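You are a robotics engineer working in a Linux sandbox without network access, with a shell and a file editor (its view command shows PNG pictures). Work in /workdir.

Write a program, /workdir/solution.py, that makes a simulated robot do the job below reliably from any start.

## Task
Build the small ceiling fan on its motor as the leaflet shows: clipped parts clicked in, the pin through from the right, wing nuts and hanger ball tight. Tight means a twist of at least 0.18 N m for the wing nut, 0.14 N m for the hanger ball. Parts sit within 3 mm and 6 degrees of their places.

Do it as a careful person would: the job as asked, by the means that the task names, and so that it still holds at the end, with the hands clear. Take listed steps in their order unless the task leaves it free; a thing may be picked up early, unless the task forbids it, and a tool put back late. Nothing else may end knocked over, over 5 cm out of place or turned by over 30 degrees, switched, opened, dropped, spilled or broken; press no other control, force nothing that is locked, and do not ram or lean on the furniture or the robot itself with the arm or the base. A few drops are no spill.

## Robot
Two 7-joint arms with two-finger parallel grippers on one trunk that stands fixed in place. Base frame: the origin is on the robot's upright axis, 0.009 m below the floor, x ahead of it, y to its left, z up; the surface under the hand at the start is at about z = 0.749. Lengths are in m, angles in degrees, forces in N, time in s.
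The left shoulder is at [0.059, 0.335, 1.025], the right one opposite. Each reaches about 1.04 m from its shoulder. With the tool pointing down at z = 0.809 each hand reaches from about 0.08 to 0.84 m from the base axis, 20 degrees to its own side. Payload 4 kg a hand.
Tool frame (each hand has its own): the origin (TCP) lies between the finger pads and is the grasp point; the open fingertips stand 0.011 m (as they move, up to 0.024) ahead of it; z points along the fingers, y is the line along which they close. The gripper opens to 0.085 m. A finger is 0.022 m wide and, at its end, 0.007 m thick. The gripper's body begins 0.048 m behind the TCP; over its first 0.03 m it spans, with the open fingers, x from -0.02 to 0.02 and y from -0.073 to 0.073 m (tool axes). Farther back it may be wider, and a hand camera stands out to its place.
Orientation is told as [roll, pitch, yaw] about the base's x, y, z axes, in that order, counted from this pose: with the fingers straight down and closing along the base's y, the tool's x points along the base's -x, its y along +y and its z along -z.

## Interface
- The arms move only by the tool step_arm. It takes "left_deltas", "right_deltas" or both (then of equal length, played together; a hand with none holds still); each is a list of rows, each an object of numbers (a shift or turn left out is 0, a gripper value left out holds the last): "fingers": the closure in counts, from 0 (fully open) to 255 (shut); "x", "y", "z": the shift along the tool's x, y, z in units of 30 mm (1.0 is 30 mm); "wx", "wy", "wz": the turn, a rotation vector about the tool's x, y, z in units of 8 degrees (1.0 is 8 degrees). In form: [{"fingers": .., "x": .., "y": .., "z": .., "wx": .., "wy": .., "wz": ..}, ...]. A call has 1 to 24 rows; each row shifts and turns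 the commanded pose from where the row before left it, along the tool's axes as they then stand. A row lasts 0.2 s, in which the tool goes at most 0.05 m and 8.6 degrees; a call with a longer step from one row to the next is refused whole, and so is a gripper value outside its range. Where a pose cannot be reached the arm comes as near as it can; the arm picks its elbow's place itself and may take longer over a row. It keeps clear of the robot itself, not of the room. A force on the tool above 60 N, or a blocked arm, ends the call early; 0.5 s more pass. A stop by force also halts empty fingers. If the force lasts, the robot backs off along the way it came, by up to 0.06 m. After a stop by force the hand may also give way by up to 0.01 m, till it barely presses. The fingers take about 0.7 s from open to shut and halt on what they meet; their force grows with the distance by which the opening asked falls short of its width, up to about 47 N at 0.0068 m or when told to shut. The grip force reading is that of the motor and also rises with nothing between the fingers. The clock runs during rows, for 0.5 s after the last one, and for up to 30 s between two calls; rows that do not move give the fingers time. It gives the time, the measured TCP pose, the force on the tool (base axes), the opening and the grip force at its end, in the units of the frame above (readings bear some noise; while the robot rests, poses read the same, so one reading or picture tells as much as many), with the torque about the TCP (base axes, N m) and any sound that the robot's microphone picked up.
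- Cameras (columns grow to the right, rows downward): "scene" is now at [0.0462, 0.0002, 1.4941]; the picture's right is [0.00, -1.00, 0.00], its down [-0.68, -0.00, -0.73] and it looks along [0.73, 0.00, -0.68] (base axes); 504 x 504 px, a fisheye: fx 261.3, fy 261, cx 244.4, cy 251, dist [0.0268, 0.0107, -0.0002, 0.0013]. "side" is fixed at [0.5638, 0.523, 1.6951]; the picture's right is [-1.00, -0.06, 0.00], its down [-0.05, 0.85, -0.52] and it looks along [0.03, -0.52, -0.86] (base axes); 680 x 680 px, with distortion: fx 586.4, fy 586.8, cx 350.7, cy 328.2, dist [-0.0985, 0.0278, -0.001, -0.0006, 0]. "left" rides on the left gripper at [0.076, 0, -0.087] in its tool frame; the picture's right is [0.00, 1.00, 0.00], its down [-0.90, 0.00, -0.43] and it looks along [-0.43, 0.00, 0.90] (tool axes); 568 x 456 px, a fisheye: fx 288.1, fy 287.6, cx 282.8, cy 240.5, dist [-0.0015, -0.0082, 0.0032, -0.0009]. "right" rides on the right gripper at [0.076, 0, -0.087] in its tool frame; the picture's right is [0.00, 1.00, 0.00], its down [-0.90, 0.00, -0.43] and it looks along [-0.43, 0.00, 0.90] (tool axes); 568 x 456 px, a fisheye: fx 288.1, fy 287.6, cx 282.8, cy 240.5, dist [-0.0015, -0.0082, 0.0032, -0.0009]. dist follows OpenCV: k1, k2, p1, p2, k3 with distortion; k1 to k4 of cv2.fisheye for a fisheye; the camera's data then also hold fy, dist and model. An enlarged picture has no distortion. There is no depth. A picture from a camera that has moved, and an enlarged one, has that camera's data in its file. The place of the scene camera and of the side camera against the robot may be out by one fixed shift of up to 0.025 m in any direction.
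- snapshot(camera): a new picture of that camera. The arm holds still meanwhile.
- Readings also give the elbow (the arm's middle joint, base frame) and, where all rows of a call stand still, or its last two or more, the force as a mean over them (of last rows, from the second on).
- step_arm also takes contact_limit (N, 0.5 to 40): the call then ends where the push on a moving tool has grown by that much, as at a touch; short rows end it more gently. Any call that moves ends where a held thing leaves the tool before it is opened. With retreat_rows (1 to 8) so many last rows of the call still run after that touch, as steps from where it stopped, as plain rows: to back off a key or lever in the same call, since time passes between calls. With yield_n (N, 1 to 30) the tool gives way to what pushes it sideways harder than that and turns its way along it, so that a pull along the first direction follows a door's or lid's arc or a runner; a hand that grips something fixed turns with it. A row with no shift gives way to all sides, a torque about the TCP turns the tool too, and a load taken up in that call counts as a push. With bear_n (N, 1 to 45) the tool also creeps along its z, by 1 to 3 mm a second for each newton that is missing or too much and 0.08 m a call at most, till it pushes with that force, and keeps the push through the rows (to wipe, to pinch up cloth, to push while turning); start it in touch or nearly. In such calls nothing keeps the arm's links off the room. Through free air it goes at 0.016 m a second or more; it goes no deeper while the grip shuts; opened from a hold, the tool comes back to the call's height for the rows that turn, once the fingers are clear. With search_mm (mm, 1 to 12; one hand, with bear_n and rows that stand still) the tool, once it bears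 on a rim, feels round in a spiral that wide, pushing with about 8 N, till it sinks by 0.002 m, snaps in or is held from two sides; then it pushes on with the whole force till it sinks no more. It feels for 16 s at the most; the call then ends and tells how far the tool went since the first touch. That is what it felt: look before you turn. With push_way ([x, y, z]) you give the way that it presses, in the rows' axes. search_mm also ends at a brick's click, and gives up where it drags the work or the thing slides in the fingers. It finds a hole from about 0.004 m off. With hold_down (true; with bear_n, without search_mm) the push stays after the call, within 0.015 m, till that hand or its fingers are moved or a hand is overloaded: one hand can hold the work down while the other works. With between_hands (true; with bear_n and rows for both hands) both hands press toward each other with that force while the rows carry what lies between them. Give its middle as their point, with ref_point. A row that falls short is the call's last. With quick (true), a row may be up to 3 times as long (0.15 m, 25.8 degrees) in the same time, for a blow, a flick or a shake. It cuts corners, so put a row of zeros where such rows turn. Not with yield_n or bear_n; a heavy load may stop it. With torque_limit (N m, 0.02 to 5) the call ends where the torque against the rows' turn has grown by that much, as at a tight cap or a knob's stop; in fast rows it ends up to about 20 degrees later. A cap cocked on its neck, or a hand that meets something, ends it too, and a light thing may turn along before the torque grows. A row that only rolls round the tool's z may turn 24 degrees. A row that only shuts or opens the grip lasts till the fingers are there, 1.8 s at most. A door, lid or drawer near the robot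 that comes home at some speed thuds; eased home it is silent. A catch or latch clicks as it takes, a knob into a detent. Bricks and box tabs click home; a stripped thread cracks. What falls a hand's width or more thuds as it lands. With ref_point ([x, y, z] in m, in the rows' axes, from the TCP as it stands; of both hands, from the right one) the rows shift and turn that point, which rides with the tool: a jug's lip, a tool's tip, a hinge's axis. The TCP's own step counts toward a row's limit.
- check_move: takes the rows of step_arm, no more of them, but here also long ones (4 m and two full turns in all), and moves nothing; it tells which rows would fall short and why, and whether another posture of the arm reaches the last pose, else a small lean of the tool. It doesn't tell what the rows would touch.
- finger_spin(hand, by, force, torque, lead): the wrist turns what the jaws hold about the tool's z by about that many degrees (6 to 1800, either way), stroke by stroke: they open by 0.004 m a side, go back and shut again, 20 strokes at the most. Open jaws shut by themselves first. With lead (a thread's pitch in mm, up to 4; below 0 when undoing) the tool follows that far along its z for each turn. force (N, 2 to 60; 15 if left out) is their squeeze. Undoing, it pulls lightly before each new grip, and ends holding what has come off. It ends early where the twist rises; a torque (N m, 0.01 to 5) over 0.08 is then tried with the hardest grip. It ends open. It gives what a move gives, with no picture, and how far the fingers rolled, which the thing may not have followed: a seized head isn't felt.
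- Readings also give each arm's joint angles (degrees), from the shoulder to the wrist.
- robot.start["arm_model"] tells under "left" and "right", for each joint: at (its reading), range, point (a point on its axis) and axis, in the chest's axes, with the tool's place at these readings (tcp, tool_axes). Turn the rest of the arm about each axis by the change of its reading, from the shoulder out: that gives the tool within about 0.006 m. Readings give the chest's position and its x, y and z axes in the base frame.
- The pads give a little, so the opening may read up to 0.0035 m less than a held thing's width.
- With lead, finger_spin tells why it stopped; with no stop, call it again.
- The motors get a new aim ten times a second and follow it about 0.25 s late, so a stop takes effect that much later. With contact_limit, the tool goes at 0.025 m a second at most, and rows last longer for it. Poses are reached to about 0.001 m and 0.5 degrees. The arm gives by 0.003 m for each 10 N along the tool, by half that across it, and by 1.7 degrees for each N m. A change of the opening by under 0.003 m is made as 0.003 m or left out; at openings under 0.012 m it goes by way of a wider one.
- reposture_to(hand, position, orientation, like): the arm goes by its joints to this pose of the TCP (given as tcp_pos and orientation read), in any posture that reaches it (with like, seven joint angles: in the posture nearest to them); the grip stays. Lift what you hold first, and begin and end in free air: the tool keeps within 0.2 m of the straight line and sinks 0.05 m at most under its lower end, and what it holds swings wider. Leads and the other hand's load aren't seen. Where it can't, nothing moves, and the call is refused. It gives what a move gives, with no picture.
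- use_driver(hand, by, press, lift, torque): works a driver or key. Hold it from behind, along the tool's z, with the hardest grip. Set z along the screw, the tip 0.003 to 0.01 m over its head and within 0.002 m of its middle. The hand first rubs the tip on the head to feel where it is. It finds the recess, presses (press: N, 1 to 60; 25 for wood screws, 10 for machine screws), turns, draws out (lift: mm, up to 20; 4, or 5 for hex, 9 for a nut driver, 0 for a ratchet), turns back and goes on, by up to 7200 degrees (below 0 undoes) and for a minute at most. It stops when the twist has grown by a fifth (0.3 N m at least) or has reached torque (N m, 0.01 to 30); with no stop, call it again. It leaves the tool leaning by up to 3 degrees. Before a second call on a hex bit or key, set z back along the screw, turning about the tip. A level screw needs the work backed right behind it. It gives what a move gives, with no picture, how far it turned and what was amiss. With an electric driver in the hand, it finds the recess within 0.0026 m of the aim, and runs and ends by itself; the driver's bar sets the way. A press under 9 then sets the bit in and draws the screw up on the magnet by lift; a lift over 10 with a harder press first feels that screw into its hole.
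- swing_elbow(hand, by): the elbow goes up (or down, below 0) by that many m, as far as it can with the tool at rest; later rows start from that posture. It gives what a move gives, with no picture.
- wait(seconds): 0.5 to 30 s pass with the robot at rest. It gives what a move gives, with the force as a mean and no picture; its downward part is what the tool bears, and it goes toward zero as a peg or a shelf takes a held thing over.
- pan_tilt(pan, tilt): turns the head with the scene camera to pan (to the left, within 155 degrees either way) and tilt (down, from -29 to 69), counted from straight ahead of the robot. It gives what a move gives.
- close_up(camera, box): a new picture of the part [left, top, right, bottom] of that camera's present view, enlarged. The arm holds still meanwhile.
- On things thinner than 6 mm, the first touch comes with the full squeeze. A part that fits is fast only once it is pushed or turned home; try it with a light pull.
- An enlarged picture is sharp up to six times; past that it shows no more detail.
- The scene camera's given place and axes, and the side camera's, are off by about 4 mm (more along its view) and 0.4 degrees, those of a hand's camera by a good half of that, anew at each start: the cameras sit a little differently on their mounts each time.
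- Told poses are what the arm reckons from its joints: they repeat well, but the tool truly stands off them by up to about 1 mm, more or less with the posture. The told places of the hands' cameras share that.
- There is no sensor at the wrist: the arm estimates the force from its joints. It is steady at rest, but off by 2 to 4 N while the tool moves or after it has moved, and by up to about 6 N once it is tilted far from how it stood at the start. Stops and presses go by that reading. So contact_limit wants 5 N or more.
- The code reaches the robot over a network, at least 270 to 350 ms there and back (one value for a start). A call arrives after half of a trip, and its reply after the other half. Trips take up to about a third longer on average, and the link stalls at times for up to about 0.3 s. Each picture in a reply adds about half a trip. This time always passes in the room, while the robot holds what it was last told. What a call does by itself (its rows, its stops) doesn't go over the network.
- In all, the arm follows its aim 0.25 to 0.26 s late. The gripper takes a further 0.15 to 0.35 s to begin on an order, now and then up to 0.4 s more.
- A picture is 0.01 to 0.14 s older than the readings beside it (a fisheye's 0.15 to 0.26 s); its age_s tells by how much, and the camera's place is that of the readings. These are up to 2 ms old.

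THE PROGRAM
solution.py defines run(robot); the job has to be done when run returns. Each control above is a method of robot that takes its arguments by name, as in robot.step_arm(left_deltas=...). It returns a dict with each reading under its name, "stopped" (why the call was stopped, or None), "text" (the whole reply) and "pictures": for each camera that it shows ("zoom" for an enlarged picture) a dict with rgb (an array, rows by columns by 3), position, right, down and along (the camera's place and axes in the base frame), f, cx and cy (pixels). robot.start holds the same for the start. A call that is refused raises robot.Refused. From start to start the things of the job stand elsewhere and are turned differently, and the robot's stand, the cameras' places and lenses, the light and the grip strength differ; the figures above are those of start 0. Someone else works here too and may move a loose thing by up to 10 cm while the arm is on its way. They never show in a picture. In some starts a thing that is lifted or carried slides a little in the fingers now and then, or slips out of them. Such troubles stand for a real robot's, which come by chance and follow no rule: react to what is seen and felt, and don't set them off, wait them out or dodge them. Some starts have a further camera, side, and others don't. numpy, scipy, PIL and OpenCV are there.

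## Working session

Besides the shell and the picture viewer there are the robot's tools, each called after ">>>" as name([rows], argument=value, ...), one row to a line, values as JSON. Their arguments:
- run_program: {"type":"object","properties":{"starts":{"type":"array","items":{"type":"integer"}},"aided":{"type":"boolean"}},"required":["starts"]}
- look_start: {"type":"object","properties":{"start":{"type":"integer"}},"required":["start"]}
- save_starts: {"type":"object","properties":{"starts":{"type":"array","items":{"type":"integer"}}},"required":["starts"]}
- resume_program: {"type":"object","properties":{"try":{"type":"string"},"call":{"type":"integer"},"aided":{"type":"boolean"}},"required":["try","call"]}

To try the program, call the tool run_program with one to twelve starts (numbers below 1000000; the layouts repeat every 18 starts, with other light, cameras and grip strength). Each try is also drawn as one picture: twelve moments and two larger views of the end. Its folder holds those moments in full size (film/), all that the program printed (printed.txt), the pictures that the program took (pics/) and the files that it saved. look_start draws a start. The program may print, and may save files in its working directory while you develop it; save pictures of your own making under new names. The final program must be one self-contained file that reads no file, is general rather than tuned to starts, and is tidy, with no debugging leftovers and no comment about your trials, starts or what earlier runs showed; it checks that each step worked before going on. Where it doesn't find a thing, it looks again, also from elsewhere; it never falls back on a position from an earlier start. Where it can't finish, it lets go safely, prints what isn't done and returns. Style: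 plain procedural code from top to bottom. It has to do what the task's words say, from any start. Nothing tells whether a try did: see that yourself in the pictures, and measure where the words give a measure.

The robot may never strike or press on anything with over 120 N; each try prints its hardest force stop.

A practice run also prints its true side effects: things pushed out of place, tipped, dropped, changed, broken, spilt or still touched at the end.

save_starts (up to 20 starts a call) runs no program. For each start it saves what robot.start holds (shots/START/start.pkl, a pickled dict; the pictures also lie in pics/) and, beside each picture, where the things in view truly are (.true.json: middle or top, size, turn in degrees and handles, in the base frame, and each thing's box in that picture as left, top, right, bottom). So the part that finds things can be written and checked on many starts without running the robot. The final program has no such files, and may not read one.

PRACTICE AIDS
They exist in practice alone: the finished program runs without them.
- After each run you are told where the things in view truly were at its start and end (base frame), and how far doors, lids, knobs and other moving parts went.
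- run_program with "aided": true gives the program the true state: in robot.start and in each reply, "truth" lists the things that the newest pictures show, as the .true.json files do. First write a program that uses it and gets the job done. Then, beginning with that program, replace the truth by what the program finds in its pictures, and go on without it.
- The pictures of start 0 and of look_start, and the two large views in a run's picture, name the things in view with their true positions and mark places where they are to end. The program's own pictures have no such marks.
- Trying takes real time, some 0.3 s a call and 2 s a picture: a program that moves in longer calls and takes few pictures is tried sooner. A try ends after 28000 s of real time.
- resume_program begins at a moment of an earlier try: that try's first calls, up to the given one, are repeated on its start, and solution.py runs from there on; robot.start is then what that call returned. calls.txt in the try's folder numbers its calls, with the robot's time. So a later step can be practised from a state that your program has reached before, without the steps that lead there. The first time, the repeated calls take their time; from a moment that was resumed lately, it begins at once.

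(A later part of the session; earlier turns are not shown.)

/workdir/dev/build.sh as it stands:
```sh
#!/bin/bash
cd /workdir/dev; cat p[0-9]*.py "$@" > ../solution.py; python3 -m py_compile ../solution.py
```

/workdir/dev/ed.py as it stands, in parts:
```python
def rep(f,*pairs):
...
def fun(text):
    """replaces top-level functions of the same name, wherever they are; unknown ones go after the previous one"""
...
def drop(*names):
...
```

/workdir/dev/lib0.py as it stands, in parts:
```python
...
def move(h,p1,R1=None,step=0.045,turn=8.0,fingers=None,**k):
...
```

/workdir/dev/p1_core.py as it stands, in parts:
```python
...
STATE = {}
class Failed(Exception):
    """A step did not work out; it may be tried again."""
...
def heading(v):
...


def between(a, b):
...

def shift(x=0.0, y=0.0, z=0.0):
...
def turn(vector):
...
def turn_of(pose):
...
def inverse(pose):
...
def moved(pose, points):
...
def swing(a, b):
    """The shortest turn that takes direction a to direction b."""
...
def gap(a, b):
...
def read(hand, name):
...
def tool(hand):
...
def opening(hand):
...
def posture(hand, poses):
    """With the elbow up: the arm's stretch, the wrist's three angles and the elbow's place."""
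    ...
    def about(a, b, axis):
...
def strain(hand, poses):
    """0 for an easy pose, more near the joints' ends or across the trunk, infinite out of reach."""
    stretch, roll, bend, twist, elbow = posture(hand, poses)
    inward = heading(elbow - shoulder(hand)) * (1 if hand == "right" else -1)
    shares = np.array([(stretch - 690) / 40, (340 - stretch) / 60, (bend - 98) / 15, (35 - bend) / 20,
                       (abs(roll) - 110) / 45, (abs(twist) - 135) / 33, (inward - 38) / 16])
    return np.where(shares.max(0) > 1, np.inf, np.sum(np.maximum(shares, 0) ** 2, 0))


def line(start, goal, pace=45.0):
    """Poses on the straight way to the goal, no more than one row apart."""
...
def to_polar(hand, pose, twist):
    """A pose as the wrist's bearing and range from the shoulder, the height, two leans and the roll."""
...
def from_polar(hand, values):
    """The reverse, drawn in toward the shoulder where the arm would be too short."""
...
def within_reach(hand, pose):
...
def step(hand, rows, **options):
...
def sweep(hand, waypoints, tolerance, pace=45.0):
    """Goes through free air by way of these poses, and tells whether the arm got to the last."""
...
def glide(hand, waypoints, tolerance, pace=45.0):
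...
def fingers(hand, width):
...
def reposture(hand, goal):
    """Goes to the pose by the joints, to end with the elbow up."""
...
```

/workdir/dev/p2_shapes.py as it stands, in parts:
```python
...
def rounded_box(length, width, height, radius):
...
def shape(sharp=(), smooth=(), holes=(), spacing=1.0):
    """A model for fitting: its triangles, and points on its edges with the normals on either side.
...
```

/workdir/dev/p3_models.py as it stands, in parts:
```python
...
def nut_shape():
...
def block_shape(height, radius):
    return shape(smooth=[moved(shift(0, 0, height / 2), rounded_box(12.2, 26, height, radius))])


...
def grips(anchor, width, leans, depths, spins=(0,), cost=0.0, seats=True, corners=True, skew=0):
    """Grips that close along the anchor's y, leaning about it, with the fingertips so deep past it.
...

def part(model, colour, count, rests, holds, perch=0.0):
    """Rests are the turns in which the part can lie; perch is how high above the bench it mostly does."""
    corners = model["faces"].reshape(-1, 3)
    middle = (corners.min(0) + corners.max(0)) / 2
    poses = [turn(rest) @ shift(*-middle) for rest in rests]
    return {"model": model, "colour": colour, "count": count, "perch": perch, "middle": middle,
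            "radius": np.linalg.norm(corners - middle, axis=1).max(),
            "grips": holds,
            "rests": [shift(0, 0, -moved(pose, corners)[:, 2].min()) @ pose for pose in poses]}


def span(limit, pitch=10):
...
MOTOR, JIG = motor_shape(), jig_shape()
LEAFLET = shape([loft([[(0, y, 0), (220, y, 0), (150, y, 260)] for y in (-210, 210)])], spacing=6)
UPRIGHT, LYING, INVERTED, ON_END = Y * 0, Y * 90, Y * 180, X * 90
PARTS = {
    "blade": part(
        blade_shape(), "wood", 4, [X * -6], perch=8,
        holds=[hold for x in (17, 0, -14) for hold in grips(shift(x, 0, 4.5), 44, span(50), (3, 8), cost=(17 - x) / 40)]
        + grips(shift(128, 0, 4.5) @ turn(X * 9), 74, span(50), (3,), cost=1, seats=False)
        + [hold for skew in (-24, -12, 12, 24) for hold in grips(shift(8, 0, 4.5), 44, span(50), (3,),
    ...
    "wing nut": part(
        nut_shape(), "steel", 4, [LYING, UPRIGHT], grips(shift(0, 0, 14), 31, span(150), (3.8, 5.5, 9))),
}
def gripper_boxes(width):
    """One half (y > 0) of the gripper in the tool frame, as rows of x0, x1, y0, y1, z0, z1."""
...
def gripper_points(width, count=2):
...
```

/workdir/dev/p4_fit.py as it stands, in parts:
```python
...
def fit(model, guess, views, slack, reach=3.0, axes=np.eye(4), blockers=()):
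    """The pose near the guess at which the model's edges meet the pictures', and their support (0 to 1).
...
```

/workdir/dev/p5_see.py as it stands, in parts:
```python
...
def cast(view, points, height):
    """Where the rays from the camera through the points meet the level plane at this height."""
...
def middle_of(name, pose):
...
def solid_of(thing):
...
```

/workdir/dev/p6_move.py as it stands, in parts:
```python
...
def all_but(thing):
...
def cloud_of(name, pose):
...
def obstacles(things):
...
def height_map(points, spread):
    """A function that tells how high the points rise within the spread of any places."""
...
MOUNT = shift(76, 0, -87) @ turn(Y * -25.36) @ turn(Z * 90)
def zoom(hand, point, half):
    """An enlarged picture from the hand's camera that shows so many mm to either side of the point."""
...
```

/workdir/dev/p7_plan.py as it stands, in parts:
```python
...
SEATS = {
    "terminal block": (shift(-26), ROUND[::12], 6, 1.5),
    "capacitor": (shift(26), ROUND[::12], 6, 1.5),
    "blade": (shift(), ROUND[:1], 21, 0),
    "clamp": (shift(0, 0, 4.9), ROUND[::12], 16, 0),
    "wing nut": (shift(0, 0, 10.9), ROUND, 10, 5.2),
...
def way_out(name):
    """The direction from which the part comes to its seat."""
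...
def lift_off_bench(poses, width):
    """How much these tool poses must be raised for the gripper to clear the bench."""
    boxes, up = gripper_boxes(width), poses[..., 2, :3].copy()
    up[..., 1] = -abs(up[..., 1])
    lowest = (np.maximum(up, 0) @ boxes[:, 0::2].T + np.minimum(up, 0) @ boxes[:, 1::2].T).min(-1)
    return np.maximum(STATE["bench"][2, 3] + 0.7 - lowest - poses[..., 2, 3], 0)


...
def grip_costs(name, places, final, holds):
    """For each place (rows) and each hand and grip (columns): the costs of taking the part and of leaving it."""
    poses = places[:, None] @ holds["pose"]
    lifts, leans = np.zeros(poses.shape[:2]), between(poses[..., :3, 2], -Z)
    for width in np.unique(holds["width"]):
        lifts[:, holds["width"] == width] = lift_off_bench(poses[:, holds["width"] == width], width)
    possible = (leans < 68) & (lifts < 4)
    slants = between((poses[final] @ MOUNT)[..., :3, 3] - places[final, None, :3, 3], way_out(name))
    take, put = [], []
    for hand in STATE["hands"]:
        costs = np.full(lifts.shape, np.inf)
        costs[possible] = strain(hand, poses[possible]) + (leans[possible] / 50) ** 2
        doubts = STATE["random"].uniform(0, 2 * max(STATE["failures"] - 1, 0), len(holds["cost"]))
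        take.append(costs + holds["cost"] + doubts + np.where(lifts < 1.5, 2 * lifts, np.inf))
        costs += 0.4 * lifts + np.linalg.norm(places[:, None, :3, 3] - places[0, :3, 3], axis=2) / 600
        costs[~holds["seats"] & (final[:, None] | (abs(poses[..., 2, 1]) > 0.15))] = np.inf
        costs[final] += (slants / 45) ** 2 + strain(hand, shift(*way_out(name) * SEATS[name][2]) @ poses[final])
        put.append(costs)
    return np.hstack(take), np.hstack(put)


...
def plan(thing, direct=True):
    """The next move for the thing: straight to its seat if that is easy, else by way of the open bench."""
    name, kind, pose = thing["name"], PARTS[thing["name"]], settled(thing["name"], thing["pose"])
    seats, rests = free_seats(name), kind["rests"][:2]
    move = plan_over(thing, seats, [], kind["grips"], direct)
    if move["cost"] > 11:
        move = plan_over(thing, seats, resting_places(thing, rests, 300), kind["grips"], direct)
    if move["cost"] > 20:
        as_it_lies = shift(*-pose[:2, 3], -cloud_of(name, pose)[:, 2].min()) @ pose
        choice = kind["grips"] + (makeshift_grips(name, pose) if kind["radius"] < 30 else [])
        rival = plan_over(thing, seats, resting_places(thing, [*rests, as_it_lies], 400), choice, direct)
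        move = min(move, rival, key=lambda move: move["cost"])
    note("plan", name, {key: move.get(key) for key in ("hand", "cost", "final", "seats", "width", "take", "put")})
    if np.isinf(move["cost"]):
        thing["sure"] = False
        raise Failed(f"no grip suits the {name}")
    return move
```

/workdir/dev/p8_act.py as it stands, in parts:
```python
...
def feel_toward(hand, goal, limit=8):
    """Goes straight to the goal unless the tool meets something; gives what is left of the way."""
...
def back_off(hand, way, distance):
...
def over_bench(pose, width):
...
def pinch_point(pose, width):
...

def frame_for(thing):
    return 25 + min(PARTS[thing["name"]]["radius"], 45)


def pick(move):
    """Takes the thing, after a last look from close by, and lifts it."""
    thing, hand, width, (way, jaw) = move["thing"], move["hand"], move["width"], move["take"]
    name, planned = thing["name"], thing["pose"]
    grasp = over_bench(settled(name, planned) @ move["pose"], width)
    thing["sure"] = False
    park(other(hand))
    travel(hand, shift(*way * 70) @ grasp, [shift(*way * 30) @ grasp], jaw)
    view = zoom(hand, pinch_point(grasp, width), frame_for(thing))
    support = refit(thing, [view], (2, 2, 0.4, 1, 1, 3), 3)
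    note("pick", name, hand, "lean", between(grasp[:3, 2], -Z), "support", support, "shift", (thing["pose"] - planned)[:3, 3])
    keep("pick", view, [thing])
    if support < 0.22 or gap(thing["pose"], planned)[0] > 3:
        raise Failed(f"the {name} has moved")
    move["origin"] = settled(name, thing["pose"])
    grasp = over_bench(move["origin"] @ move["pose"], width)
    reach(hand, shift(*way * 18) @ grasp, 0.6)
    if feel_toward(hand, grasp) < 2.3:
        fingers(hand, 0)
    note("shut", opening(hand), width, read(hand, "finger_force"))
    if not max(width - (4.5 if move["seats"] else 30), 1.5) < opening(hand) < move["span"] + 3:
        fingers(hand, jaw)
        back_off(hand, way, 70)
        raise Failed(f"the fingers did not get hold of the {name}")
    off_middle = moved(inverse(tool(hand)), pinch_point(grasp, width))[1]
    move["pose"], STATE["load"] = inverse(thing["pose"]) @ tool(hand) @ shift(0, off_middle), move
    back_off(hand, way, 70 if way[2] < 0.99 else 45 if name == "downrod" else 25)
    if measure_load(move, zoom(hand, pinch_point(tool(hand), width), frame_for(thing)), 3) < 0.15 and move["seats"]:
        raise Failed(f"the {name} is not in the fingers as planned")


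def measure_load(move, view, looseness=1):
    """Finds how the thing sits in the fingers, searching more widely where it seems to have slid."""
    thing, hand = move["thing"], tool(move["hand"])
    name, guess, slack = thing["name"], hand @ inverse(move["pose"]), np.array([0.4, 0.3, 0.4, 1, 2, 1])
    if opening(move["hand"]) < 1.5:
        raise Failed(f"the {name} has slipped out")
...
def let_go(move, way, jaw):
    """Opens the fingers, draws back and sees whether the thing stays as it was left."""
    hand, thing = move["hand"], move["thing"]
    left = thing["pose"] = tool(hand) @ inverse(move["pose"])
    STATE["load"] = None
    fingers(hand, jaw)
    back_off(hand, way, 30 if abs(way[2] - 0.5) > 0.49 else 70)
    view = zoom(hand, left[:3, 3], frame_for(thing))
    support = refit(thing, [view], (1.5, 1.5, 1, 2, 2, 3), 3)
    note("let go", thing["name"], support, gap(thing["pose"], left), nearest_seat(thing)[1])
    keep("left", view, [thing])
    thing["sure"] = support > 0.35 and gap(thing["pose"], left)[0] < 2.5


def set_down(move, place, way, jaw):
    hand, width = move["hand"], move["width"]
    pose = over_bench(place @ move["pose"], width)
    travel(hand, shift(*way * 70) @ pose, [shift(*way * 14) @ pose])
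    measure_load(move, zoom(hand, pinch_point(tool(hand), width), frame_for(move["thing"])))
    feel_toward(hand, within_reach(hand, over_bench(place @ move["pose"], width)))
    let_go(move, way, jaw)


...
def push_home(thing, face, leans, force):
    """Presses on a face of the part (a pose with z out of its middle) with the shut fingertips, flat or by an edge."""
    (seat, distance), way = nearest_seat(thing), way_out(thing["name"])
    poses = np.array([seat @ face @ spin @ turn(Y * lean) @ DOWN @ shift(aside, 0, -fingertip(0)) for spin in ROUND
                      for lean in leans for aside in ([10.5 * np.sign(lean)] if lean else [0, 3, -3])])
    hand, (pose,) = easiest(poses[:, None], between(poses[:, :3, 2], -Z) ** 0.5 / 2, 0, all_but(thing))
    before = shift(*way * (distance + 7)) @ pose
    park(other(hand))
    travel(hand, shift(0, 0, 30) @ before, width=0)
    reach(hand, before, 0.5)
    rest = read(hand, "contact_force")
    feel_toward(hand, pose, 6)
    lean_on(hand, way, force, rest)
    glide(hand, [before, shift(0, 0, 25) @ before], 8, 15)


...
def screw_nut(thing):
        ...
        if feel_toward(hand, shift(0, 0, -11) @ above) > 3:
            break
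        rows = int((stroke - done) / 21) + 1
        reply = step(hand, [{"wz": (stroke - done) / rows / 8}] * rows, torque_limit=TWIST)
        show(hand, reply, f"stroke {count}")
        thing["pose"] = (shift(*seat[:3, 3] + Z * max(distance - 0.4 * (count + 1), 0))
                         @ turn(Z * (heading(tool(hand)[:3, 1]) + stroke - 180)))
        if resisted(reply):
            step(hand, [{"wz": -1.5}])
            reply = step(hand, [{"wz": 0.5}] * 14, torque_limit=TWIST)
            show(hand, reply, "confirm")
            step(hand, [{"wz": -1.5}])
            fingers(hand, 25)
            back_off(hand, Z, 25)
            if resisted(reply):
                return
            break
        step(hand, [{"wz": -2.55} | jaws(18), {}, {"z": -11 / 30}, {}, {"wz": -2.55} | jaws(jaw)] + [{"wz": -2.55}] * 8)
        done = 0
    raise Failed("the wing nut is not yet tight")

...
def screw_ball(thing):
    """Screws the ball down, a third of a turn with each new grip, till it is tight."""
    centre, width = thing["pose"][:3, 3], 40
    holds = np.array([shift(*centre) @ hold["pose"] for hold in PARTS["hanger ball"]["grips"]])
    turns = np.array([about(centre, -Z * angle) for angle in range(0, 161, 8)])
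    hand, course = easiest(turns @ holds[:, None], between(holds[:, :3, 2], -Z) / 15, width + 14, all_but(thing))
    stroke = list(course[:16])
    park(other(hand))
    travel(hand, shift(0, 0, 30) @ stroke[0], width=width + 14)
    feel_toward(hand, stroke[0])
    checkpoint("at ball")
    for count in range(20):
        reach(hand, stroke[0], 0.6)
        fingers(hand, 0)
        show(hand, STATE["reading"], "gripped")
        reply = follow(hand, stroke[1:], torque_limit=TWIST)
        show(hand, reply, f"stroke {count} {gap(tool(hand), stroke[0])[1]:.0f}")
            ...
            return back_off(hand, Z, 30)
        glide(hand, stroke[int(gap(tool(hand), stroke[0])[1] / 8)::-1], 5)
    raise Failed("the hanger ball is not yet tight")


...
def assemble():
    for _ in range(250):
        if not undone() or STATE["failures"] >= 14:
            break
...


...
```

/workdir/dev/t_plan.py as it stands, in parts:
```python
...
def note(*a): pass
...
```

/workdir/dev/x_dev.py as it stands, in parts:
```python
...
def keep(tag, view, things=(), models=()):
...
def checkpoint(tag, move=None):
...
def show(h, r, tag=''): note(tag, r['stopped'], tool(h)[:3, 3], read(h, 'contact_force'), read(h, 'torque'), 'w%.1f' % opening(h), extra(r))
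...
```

View /workdir/my/a.png

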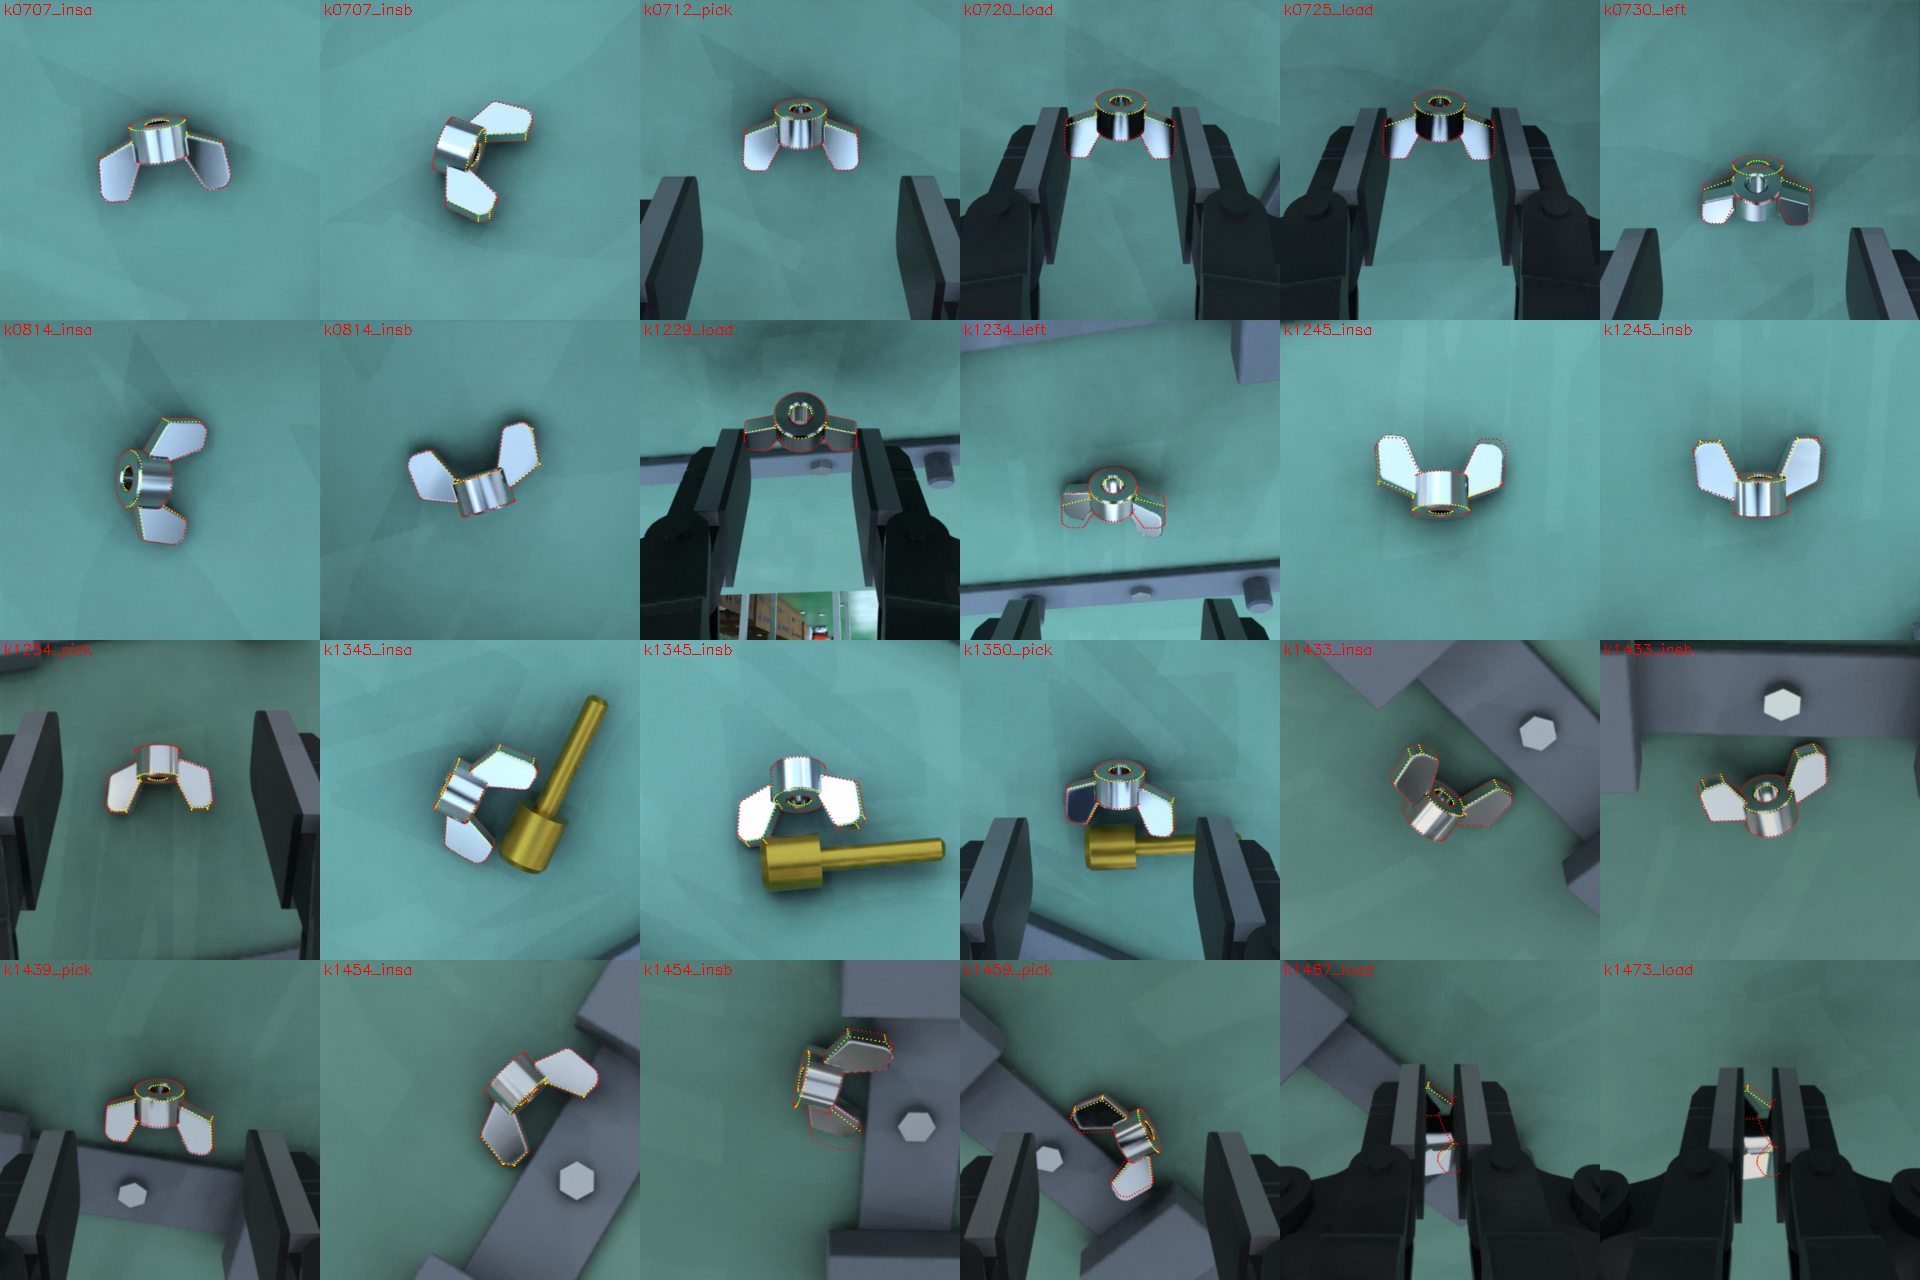

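```bash
cd /workdir/dev
cat > /tmp/e.py <<'EOF'
from ed import *
rep('p1','''    return np.where(shares.max(0) > 1, np.inf, np.sum(np.maximum(shares, 0) ** 2, 0))''','''    return np.where(shares.max(0) > 1, np.inf, 3 * np.sum(np.maximum(shares, 0) ** 2, 0))''','(35 - bend) / 20','(45 - bend) / 27')
rep('p3','return shape(smooth=[moved(shift(0, 0, height / 2), rounded_box(12.2, 26, height, radius))])','return shape([moved(shift(0, 0, height / 2), rounded_box(12.2, 26, height, radius))])',
'''def part(model, colour, count, rests, holds, perch=0.0):
    """Rests are the turns in which the part can lie; perch is how high above the bench it mostly does."""
    corners = model["faces"].reshape(-1, 3)
    middle = (corners.min(0) + corners.max(0)) / 2
    poses = [turn(rest) @ shift(*-middle) for rest in rests]
''','''def part(model, colour, count, rests, holds, perch=0.0, layings=None):
    """Rests are the turns in which the part can lie, layings those in which it may be put down.

    Perch is how high above the bench it mostly lies.
    """
    corners = model["faces"].reshape(-1, 3)
    middle = (corners.min(0) + corners.max(0)) / 2

    def on_floor(turns):
        return [shift(0, 0, -moved(pose, corners - middle)[:, 2].min()) @ pose @ shift(*-middle) for pose in turns]

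''','''            "radius": np.linalg.norm(corners - middle, axis=1).max(),
            "grips": holds,
            "rests": [shift(0, 0, -moved(pose, corners)[:, 2].min()) @ pose for pose in poses]}''','''            "radius": np.linalg.norm(corners - middle, axis=1).max(), "grips": holds,
            "rests": on_floor(rests), "layings": on_floor(layings or rests[:2])}''',
'= Y * 0, Y * 90, Y * 180, X * 90','= turn(Y * 0), turn(Y * 90), turn(Y * 180), turn(X * 90)','[X * -6]','[turn(X * -6)]',
'''nut_shape(), "steel", 4, [LYING, UPRIGHT], grips(shift(0, 0, 14), 31, span(150), (3.8, 5.5, 9))),''',
'''nut_shape(), "steel", 4, [UPRIGHT, turn(Y * 117), *(LYING @ turn(Z * roll) for roll in (0, -18, 18))],
        grips(shift(0, 0, 14), 31, span(170), (2, 3.5, 5.5, 9)), layings=[turn(Y * tilt) for tilt in (0, 0, 20, 117)]),''')
rep('p7','STATE["bench"][2, 3] + 0.7 - lowest','STATE["bench"][2, 3] - 0.3 - lowest','kind["rests"][:2]','kind["layings"]',
'''        costs[~holds''','''        costs += (abs(between(places[:, :3, 2], Z) - 20) < 5)[:, None]
        costs[~holds''','(lifts < 4)','(lifts < 3)')
rep('p8','''    move["origin"] = settled(name, thing["pose"])
    grasp = over_bench(move["origin"] @ move["pose"], width)
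''','''    move["origin"], grasp = thing["pose"], over_bench(settled(name, thing["pose"]) @ move["pose"], width)
''','''        fingers(hand, 0)
    note("shut"''','''        if gap(tool(hand), grasp)[0] > 0.8:
            sweep(hand, [grasp], 3)
        fingers(hand, 0)
    note("shut", (tool(hand) - grasp)[:3, 3], read(hand, "contact_force")''','''    if measure_load(move, zoom(hand, pinch_point(tool(hand), width), frame_for(thing)), 3) < 0.15 and move["seats"]:
        raise Failed(f"the {name} is not in the fingers as planned")
''','''    move["support"] = 0.35
    measure_load(move, zoom_on_load(move), 3)
''','''    measure_load(move, zoom(hand, pinch_point(tool(hand), width), frame_for(move["thing"])))''','''    measure_load(move, zoom_on_load(move))''',
'support > 0.35 and gap','support > 0.42 and gap',
'''            step(hand, [{"wz": -1.5}])
            fingers(hand, 25)''','''            fingers(hand, 25)''','STATE["failures"] >= 14','STATE["failures"] >= 5')
rep('p7','ROUND[::12], 6, 1.5),\n    "cap','ROUND[::12], 6, 2),\n    "cap','6, 1.5)','6, 2)')
fun('''
def frame_for(thing):
    return 25 + min(PARTS[thing["name"]]["radius"], 45)


def zoom_on_load(move):
    return zoom(move["hand"], pinch_point(tool(move["hand"]), move["width"]), frame_for(move["thing"]))


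def measure_load(move, view, looseness=1, slides=()):
    """Finds how the thing sits in the fingers; tells whether it shows there as clearly as it did before.

    Slides (along the tool's x and z, and about its y) are further guesses, which must suit far better to count.
    """
    thing, hand, held = move["thing"], tool(move["hand"]), inverse(move["pose"])
    model, slack = PARTS[thing["name"]]["model"], np.array([0.4, 0.3, 0.4, 1, 2, 1]) * looseness
    if opening(move["hand"]) < 1.5:
        raise Failed(f"the {thing['name']} has slipped out")
    pose, support = fit(model, hand @ held, [view], slack, 3, hand)
    found = [fit(model, hand @ shift(x, 0, z) @ about(Z * 17, Y * angle) @ held, [view], slack, 4, hand)
             for x, z, angle in slides]
    first = support
    if best := [entry for entry in found if entry[1] > max(support + 0.12, max(map(second, found)) - 0.02)]:
        pose, support = min(best, key=lambda entry: sum(gap(entry[0], hand @ held)))
    clear = support > 0.8 * move["support"]
    note("load" + "WIDE" * len(best[:1]), thing["name"], "" if clear else "UNCLEAR", first, support, (inverse(hand) @ pose - held)[:3, 3], turn_of(inverse(hand) @ pose @ inverse(held)), "w", opening(move["hand"]), len(slides))
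    thing["pose"] = pose if clear else hand @ held
    keep("load", view, [thing])
    if clear:
        move.update(pose=inverse(pose) @ hand, support=support)
    return clear


def examine(move):
    """Measures the held thing afresh, in front of the nearest patch of bare bench."""
    hand, floor, start = move["hand"], STATE["bench"][2, 3], tool(move["hand"])
    points = obstacles(all_but(move["thing"]))
    heights, options = height_map(points, 5), []
    for pose in (shift(x, y, 30) @ start for x in span(240, 20) for y in span(240, 20)):
        outline = cloud_of(move["thing"]["name"], pose @ inverse(move["pose"]))[::25]
        behind = np.array([cast({"pose": pose @ MOUNT}, outline, floor + rise) for rise in (1, 25, 50)])
        cluttered = (heights(behind) > behind[..., 2]) | (abs(moved(inverse(STATE["bench"]), behind)[..., 0] - 80) > 300)
        if moved(inverse(STATE["bench"]), outline)[:, 0].mean() > -170:
            options.append((pose, 8 * cluttered.any(0).mean() + strain(hand, pose) + gap(pose, start)[0] / 100))
    travel(hand, next((pose for pose, _ in sorted(options, key=second) if room(points, pose, 85, 21) > 20), start))
    move["support"] = 0.35
    measure_load(move, zoom_on_load(move), 3, STATE["random"].normal(0, [3.5, 3.5, 8], (60, 3)))


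def line_up(move):
    """Holds the part before its seat and judges both in one picture; gives the seat, and whether the part was clear."""
    name, hand, seat = move["thing"]["name"], move["hand"], move["place"]
    way, lead = way_out(name), SEATS[name][2]
    travel(hand, shift(*way * (lead + 30)) @ seat @ move["pose"], [shift(*way * (lead + 9)) @ seat @ move["pose"]])
    view = zoom(hand, seat[:3, 3] + way * lead, 70)
    clear = measure_load(move, view)
    motor, support = fit(MOTOR, STATE["motor"], [view], [1, 1, 0.5, 0.1, 0.1, 0.2], 2.5,
                         blockers=[solid_of(thing) for thing in STATE["things"]])
    note("motor", support, (motor - STATE["motor"])[:3, 3])
    return motor @ inverse(STATE["motor"]) @ seat, clear


def mount(move):
    """Puts the held part on its seat. Where it catches, it is measured and lined up anew, and at last felt in."""
    name, hand, STATE["heard"] = move["thing"]["name"], move["hand"], ""
    way, (lead, short) = way_out(name), SEATS[name][2:]
    for attempt in range(3):
        if attempt:
            examine(move)
        seat, clear = line_up(move)
        if not clear and not attempt:
            continue
        goal = shift(*way * short) @ seat @ move["pose"]
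        reach(hand, shift(*way * (lead - short + 2) + move.get("sway", 0)) @ goal)
        checkpoint("lined up " + name)
        if feel_toward(hand, goal) > 2.6 and attempt == 2:
            reply = step(hand, [{}] * 6, bear_n=9, search_mm=3, push_way=(-way @ tool(hand)[:3, :3]).tolist())
            show(hand, reply, "search")
        offset = (tool(hand) - goal)[:3, 3]
        if offset @ way < 2.6 and np.linalg.norm(np.cross(offset, way)) < 4:
            return let_go(move, *move["put"])
        note("CAUGHT", name, offset)
        back_off(hand, way, lead - offset @ way + 10)
    raise Failed(f"the {name} does not go on")


def settled(name, pose):
    """The pose, laid exactly into the rest that it is close to. A lying nut is levelled at its lower wing."""
    kind, middle, floor, dip = PARTS[name], middle_of(name, pose), STATE["bench"][2, 3], 0
    if name == "pin":
        pose = pose @ turn(X * -heading(pose[2, [2, 1]]))
    if name == "wing nut" and abs(pose[2, 2]) < 0.7:
        pose, dip = pose @ turn(Z * heading(-pose[2])), min(18 * abs(pose[2, 1]), 4.8)
    for rest in kind["rests"] if name != "blade" else ():
        up = pose[:3, :3] @ rest[2, :3]
        for perch in (0, kind["perch"]):
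            rise = floor + perch + middle_of(name, rest)[2] - middle[2]
            if between(up, Z) < {"pin": 3, "wing nut": 13}.get(name, 8) and -4 < -rise < 2:
                return shift(0, 0, rise - dip * (abs(rest[2, 2]) < 0.1)) @ about(middle, swing(up, Z)) @ pose
    return shift(0, 0, max(floor - cloud_of(name, pose)[:, 2].min(), -dip)) @ pose


def reach(hand, goal, tolerance=0.35):
    """Goes straight to a pose nearby and makes up for what the arm falls short."""
    for _ in range(3):
        distance, angle = gap(tool(hand), goal)
        if distance > tolerance or angle > 2 * tolerance:
            sweep(hand, [goal], 4, 15)
    if max(gap(tool(hand), goal)) > 2.5:
        raise Failed("the arm fell short")


def room(points, pose, width, most=10.0):
    """How near the gripper comes to any of the points, up to the given distance."""
    local, boxes = moved(inverse(pose), points), gripper_boxes(width)
    local[:, 1] = abs(local[:, 1])
    lows, highs = boxes[:, 0::2], boxes[:, 1::2]
    local = local[np.all((local > lows.min(0) - most) & (local < highs.max(0) + most), 1)][:, None]
    return np.sqrt(np.sum((local - np.clip(local, lows, highs)) ** 2, 2).min(initial=most ** 2))


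def swing_over(hand, goal, width):
    """Swings the arm round its shoulder, over all that stands in the way; gives the pose above the goal."""
    load = STATE["load"]
    body = np.concatenate([gripper_points(opening(hand), 5), gripper_points(width, 5)])
    if load and load["hand"] == hand:
        body = np.concatenate([body, cloud_of(load["thing"]["name"], inverse(load["pose"]))[::7]])
    twist = read(hand, "joint angles")[6] * (1 if hand == "right" else -1)
    start, end = to_polar(hand, tool(hand), twist), to_polar(hand, goal, posture(hand, goal)[3])
    course = np.linspace(start, end, 80)
    if "bench" in STATE:
        points = np.array([moved(from_polar(hand, values), body) for values in course])
        heights = height_map(obstacles(all_but(load and load["thing"])), 20)(points)
        lifts = (np.maximum(heights, STATE["bench"][2, 3] + 40) + 20 - points[..., 2]).max(1)
        course[:, 2] = np.maximum(course[:, 2], (course[:, 2] + lifts)[lifts > 0].max(initial=0))
    poses = [from_polar(hand, values) for values in course]
    path = line(tool(hand), poses[0])
    for pose, following in zip(poses, poses[1:]):
        if len(line(path[-1], following)) > 1:
            path += line(path[-1], pose)
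    sweep(hand, path + poses[-1:], 20)
    note("   joints", hand, read(hand, "joint angles").round(), np.round(posture(hand, poses[-1])[:4]), "minbend %.0f" % posture(hand, np.array(poses))[2].min())
    return poses[-1]


def travel(hand, goal, then=(), width=None):
    """Takes the hand to the goal and on along further poses; the fingers take their opening before it comes down.

    An arm that has twisted itself up on the way is first straightened out in free air.
    """
    width = opening(hand) if width is None else width
    above = swing_over(hand, goal, width)
    joints = read(hand, "joint angles")
    if joints[5] < 0 or abs(joints[2]) > 75 or gap(tool(hand), above)[1] > 5:
        note("UNTANGLE")
        free_air = standby(hand, 0)
        swing_over(hand, free_air, width)
        reposture(hand, free_air)
        above = swing_over(hand, goal, width)
    if gap(tool(hand), above)[0] > 30 or gap(tool(hand), above)[1] > 10:
        raise Failed("the arm fell short")
    if abs(width - opening(hand)) > 1.5 and not STATE["load"]:
        fingers(hand, width)
    sweep(hand, [within_reach(hand, pose) for pose in (above, goal, *then)], 5)


def standby(hand, aside):
    """A pose high above the bench, so many degrees out to the hand's own side."""
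    facing = heading(STATE["bench"][:3, 0]) if "bench" in STATE else 0
    return from_polar(hand, [facing + (aside if hand == "left" else -aside), 440, 1040, 0, 0, 0])


def park(hand):
    if gap(tool(hand), standby(hand, 70))[0] > 70:
        travel(hand, standby(hand, 70))
''')
drop('glide')
rep('p8','glide(hand, [before','sweep(hand, [before','glide(hand, stroke','sweep(hand, stroke')
EOF
PYTHONPATH=. python3 /tmp/e.py; grep -n glide p*.py; sed -i 's/FAILED|/FAILED|CAUGHT|WIDE|UNTANGLE|/; s/grep -v "torque grew"/grep -v "torque grew\\|row 1 .*held thing"/' ../S
export OMP_NUM_THREADS=1 OPENBLAS_NUM_THREADS=1; (timeout 550 python3 t_plan.py 0 1 2 3 4 5 > /tmp/a.txt 2>&1 & timeout 550 python3 t_plan.py 6 8 10 12 14 17 > /tmp/b.txt 2>&1; wait); cat /tmp/a.txt /tmp/b.txt; ./build.sh x_dev.py
```

```text
0 block 16r 8r, capacitor 11r, UNDER:1, cover* 7r, nut* 11r, blade 18l~ 3l, blade 4l, blade 3r, blade 18l~ 6l, clamp 3r, clamp 4r, clamp 6r, clamp 4r, nut 20r 12r, nut 7r, nut 10r 5r, nut 2r, downrod 1r, pin 10r 4r (5s), cover 2l, canopy 2r, ball 2r 16s
1 block 11r 3r, capacitor 13r 7r, UNDER:1, blade 2l, blade 2l, blade 3l, blade 7l, clamp 3r, clamp 3r, clamp 3r, clamp 4r, nut 18r 12r (3s), nut 9r 1r, nut 8r, nut 16r~ 5r, downrod 1r, pin 8r 5r, cover 2r, canopy 2r, ball 2r 10s
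2 block 3r, capacitor 14r 8r, UNDER:1, blade 3l, blade 2l, blade 2l, blade 3l, clamp 3r, clamp 3r, clamp 4r, clamp 5r, nut 9l, nut 10r 2r, nut 19r 11r, nut 2r, downrod 1r, pin 4r, cover 3l, canopy 2r, ball 2r 5s
3 block 10r, capacitor 11l 2r, UNDER:1, blade 2l, blade 2r, blade 7r, blade 6r, clamp 4r, clamp 3r, clamp 4r, clamp 4r, nut 20r 12r, nut 20r 12r 2r, nut 2r, nut 5r, downrod 1r, pin 5r, cover 3r (4s), canopy 2r, ball 2r 11s
4 block 3r, capacitor 9l, UNDER:1, cover* 7r, blade 4l, blade 2l, blade 5l, blade 2l, clamp 3r, clamp 3r, clamp 4r, clamp 4r, nut 1r, nut 2r, nut 10r 2r, nut 5r, downrod 1r, cover 2l, canopy 2r, ball 2r 5s
5 block 14l 10l, capacitor 13r 7r, UNDER:1, cover* 7r, blade 2l, blade 2r, blade 15l 5l, blade 3r, clamp 8r, clamp 3r, clamp 4r, clamp 4r, nut 10r, nut 10r 2r, nut 14r~ 5r, nut 8r, downrod 1r, pin 13r~ 4r (7s), cover 2l, canopy 2r, ball 2r 15s
6 block 1r, capacitor 12r 7r, UNDER:1, cover* 7r, nut* 8r~, blade 2l, blade 2l, blade 6l, blade 13l~ 4l, clamp 5r, clamp 4r, clamp 4r, clamp 4r, nut 2r, nut 12r~ 5r, nut 5r, nut 10r 2r, downrod 1r, pin 4r, cover 2r, canopy 2r, ball 2r 8s
8 block 2r, capacitor 12r 6r, UNDER:2, pin* 8r, blade 4r, blade 2l, blade 2l, blade 14l~ 4l, clamp 3r, clamp 3r, clamp 3r, clamp 4r, nut 2r, nut 2r, nut 18r 12r 2r, nut 18r 12r 2r, downrod 1r, pin 6r, cover 3r, canopy 2r, ball 2r 8s
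10 block 11r 2r, capacitor 11r 2r, UNDER:0, pin* 9r, nut* 5r, blade 2r, blade 2r, blade 2r, blade 3r, clamp 3r, clamp 3r, clamp 3r, clamp 4r, nut 5r, nut 2r, nut 2r, nut 17r 12r, downrod 1r, pin 8r 5r (3s), cover 4r (3s), canopy 2r, ball 2r 12s
12 block 15r 9r, capacitor 8l, UNDER:2, cover* 7r, nut* 12r~, blade 3l, blade 15l~ 4l, blade 3l, blade 4l, clamp 3r, clamp 3r, clamp 4r, clamp 5r, nut 10r 2r, nut 2r, nut 10r 2r, nut 5r, downrod 1r, pin 6l, cover 2l, canopy 2r, ball 2r 9s
14 block 13r 8r, capacitor 12r 6r, UNDER:1, cover* 7r, nut* 10r, blade 3l, blade 2r, blade 7l, blade 7l, clamp 3r, clamp 4r, clamp 6r, clamp 4r, nut 11r, nut 7r, nut 14r 3r, nut 5r, downrod 1r, pin 6r, cover 2r, canopy 2r, ball 2r 10s
17 block 12l 2l, capacitor 9r, UNDER:1, blade 2r, blade 2r, blade 2l, blade 6l, clamp 3r, clamp 3r, clamp 3r, clamp 4r, nut 10r 2r, nut 14r, nut 5r, nut 5r, downrod 1r, pin 6r, cover 3r, canopy 2r, ball 2r 8s
```

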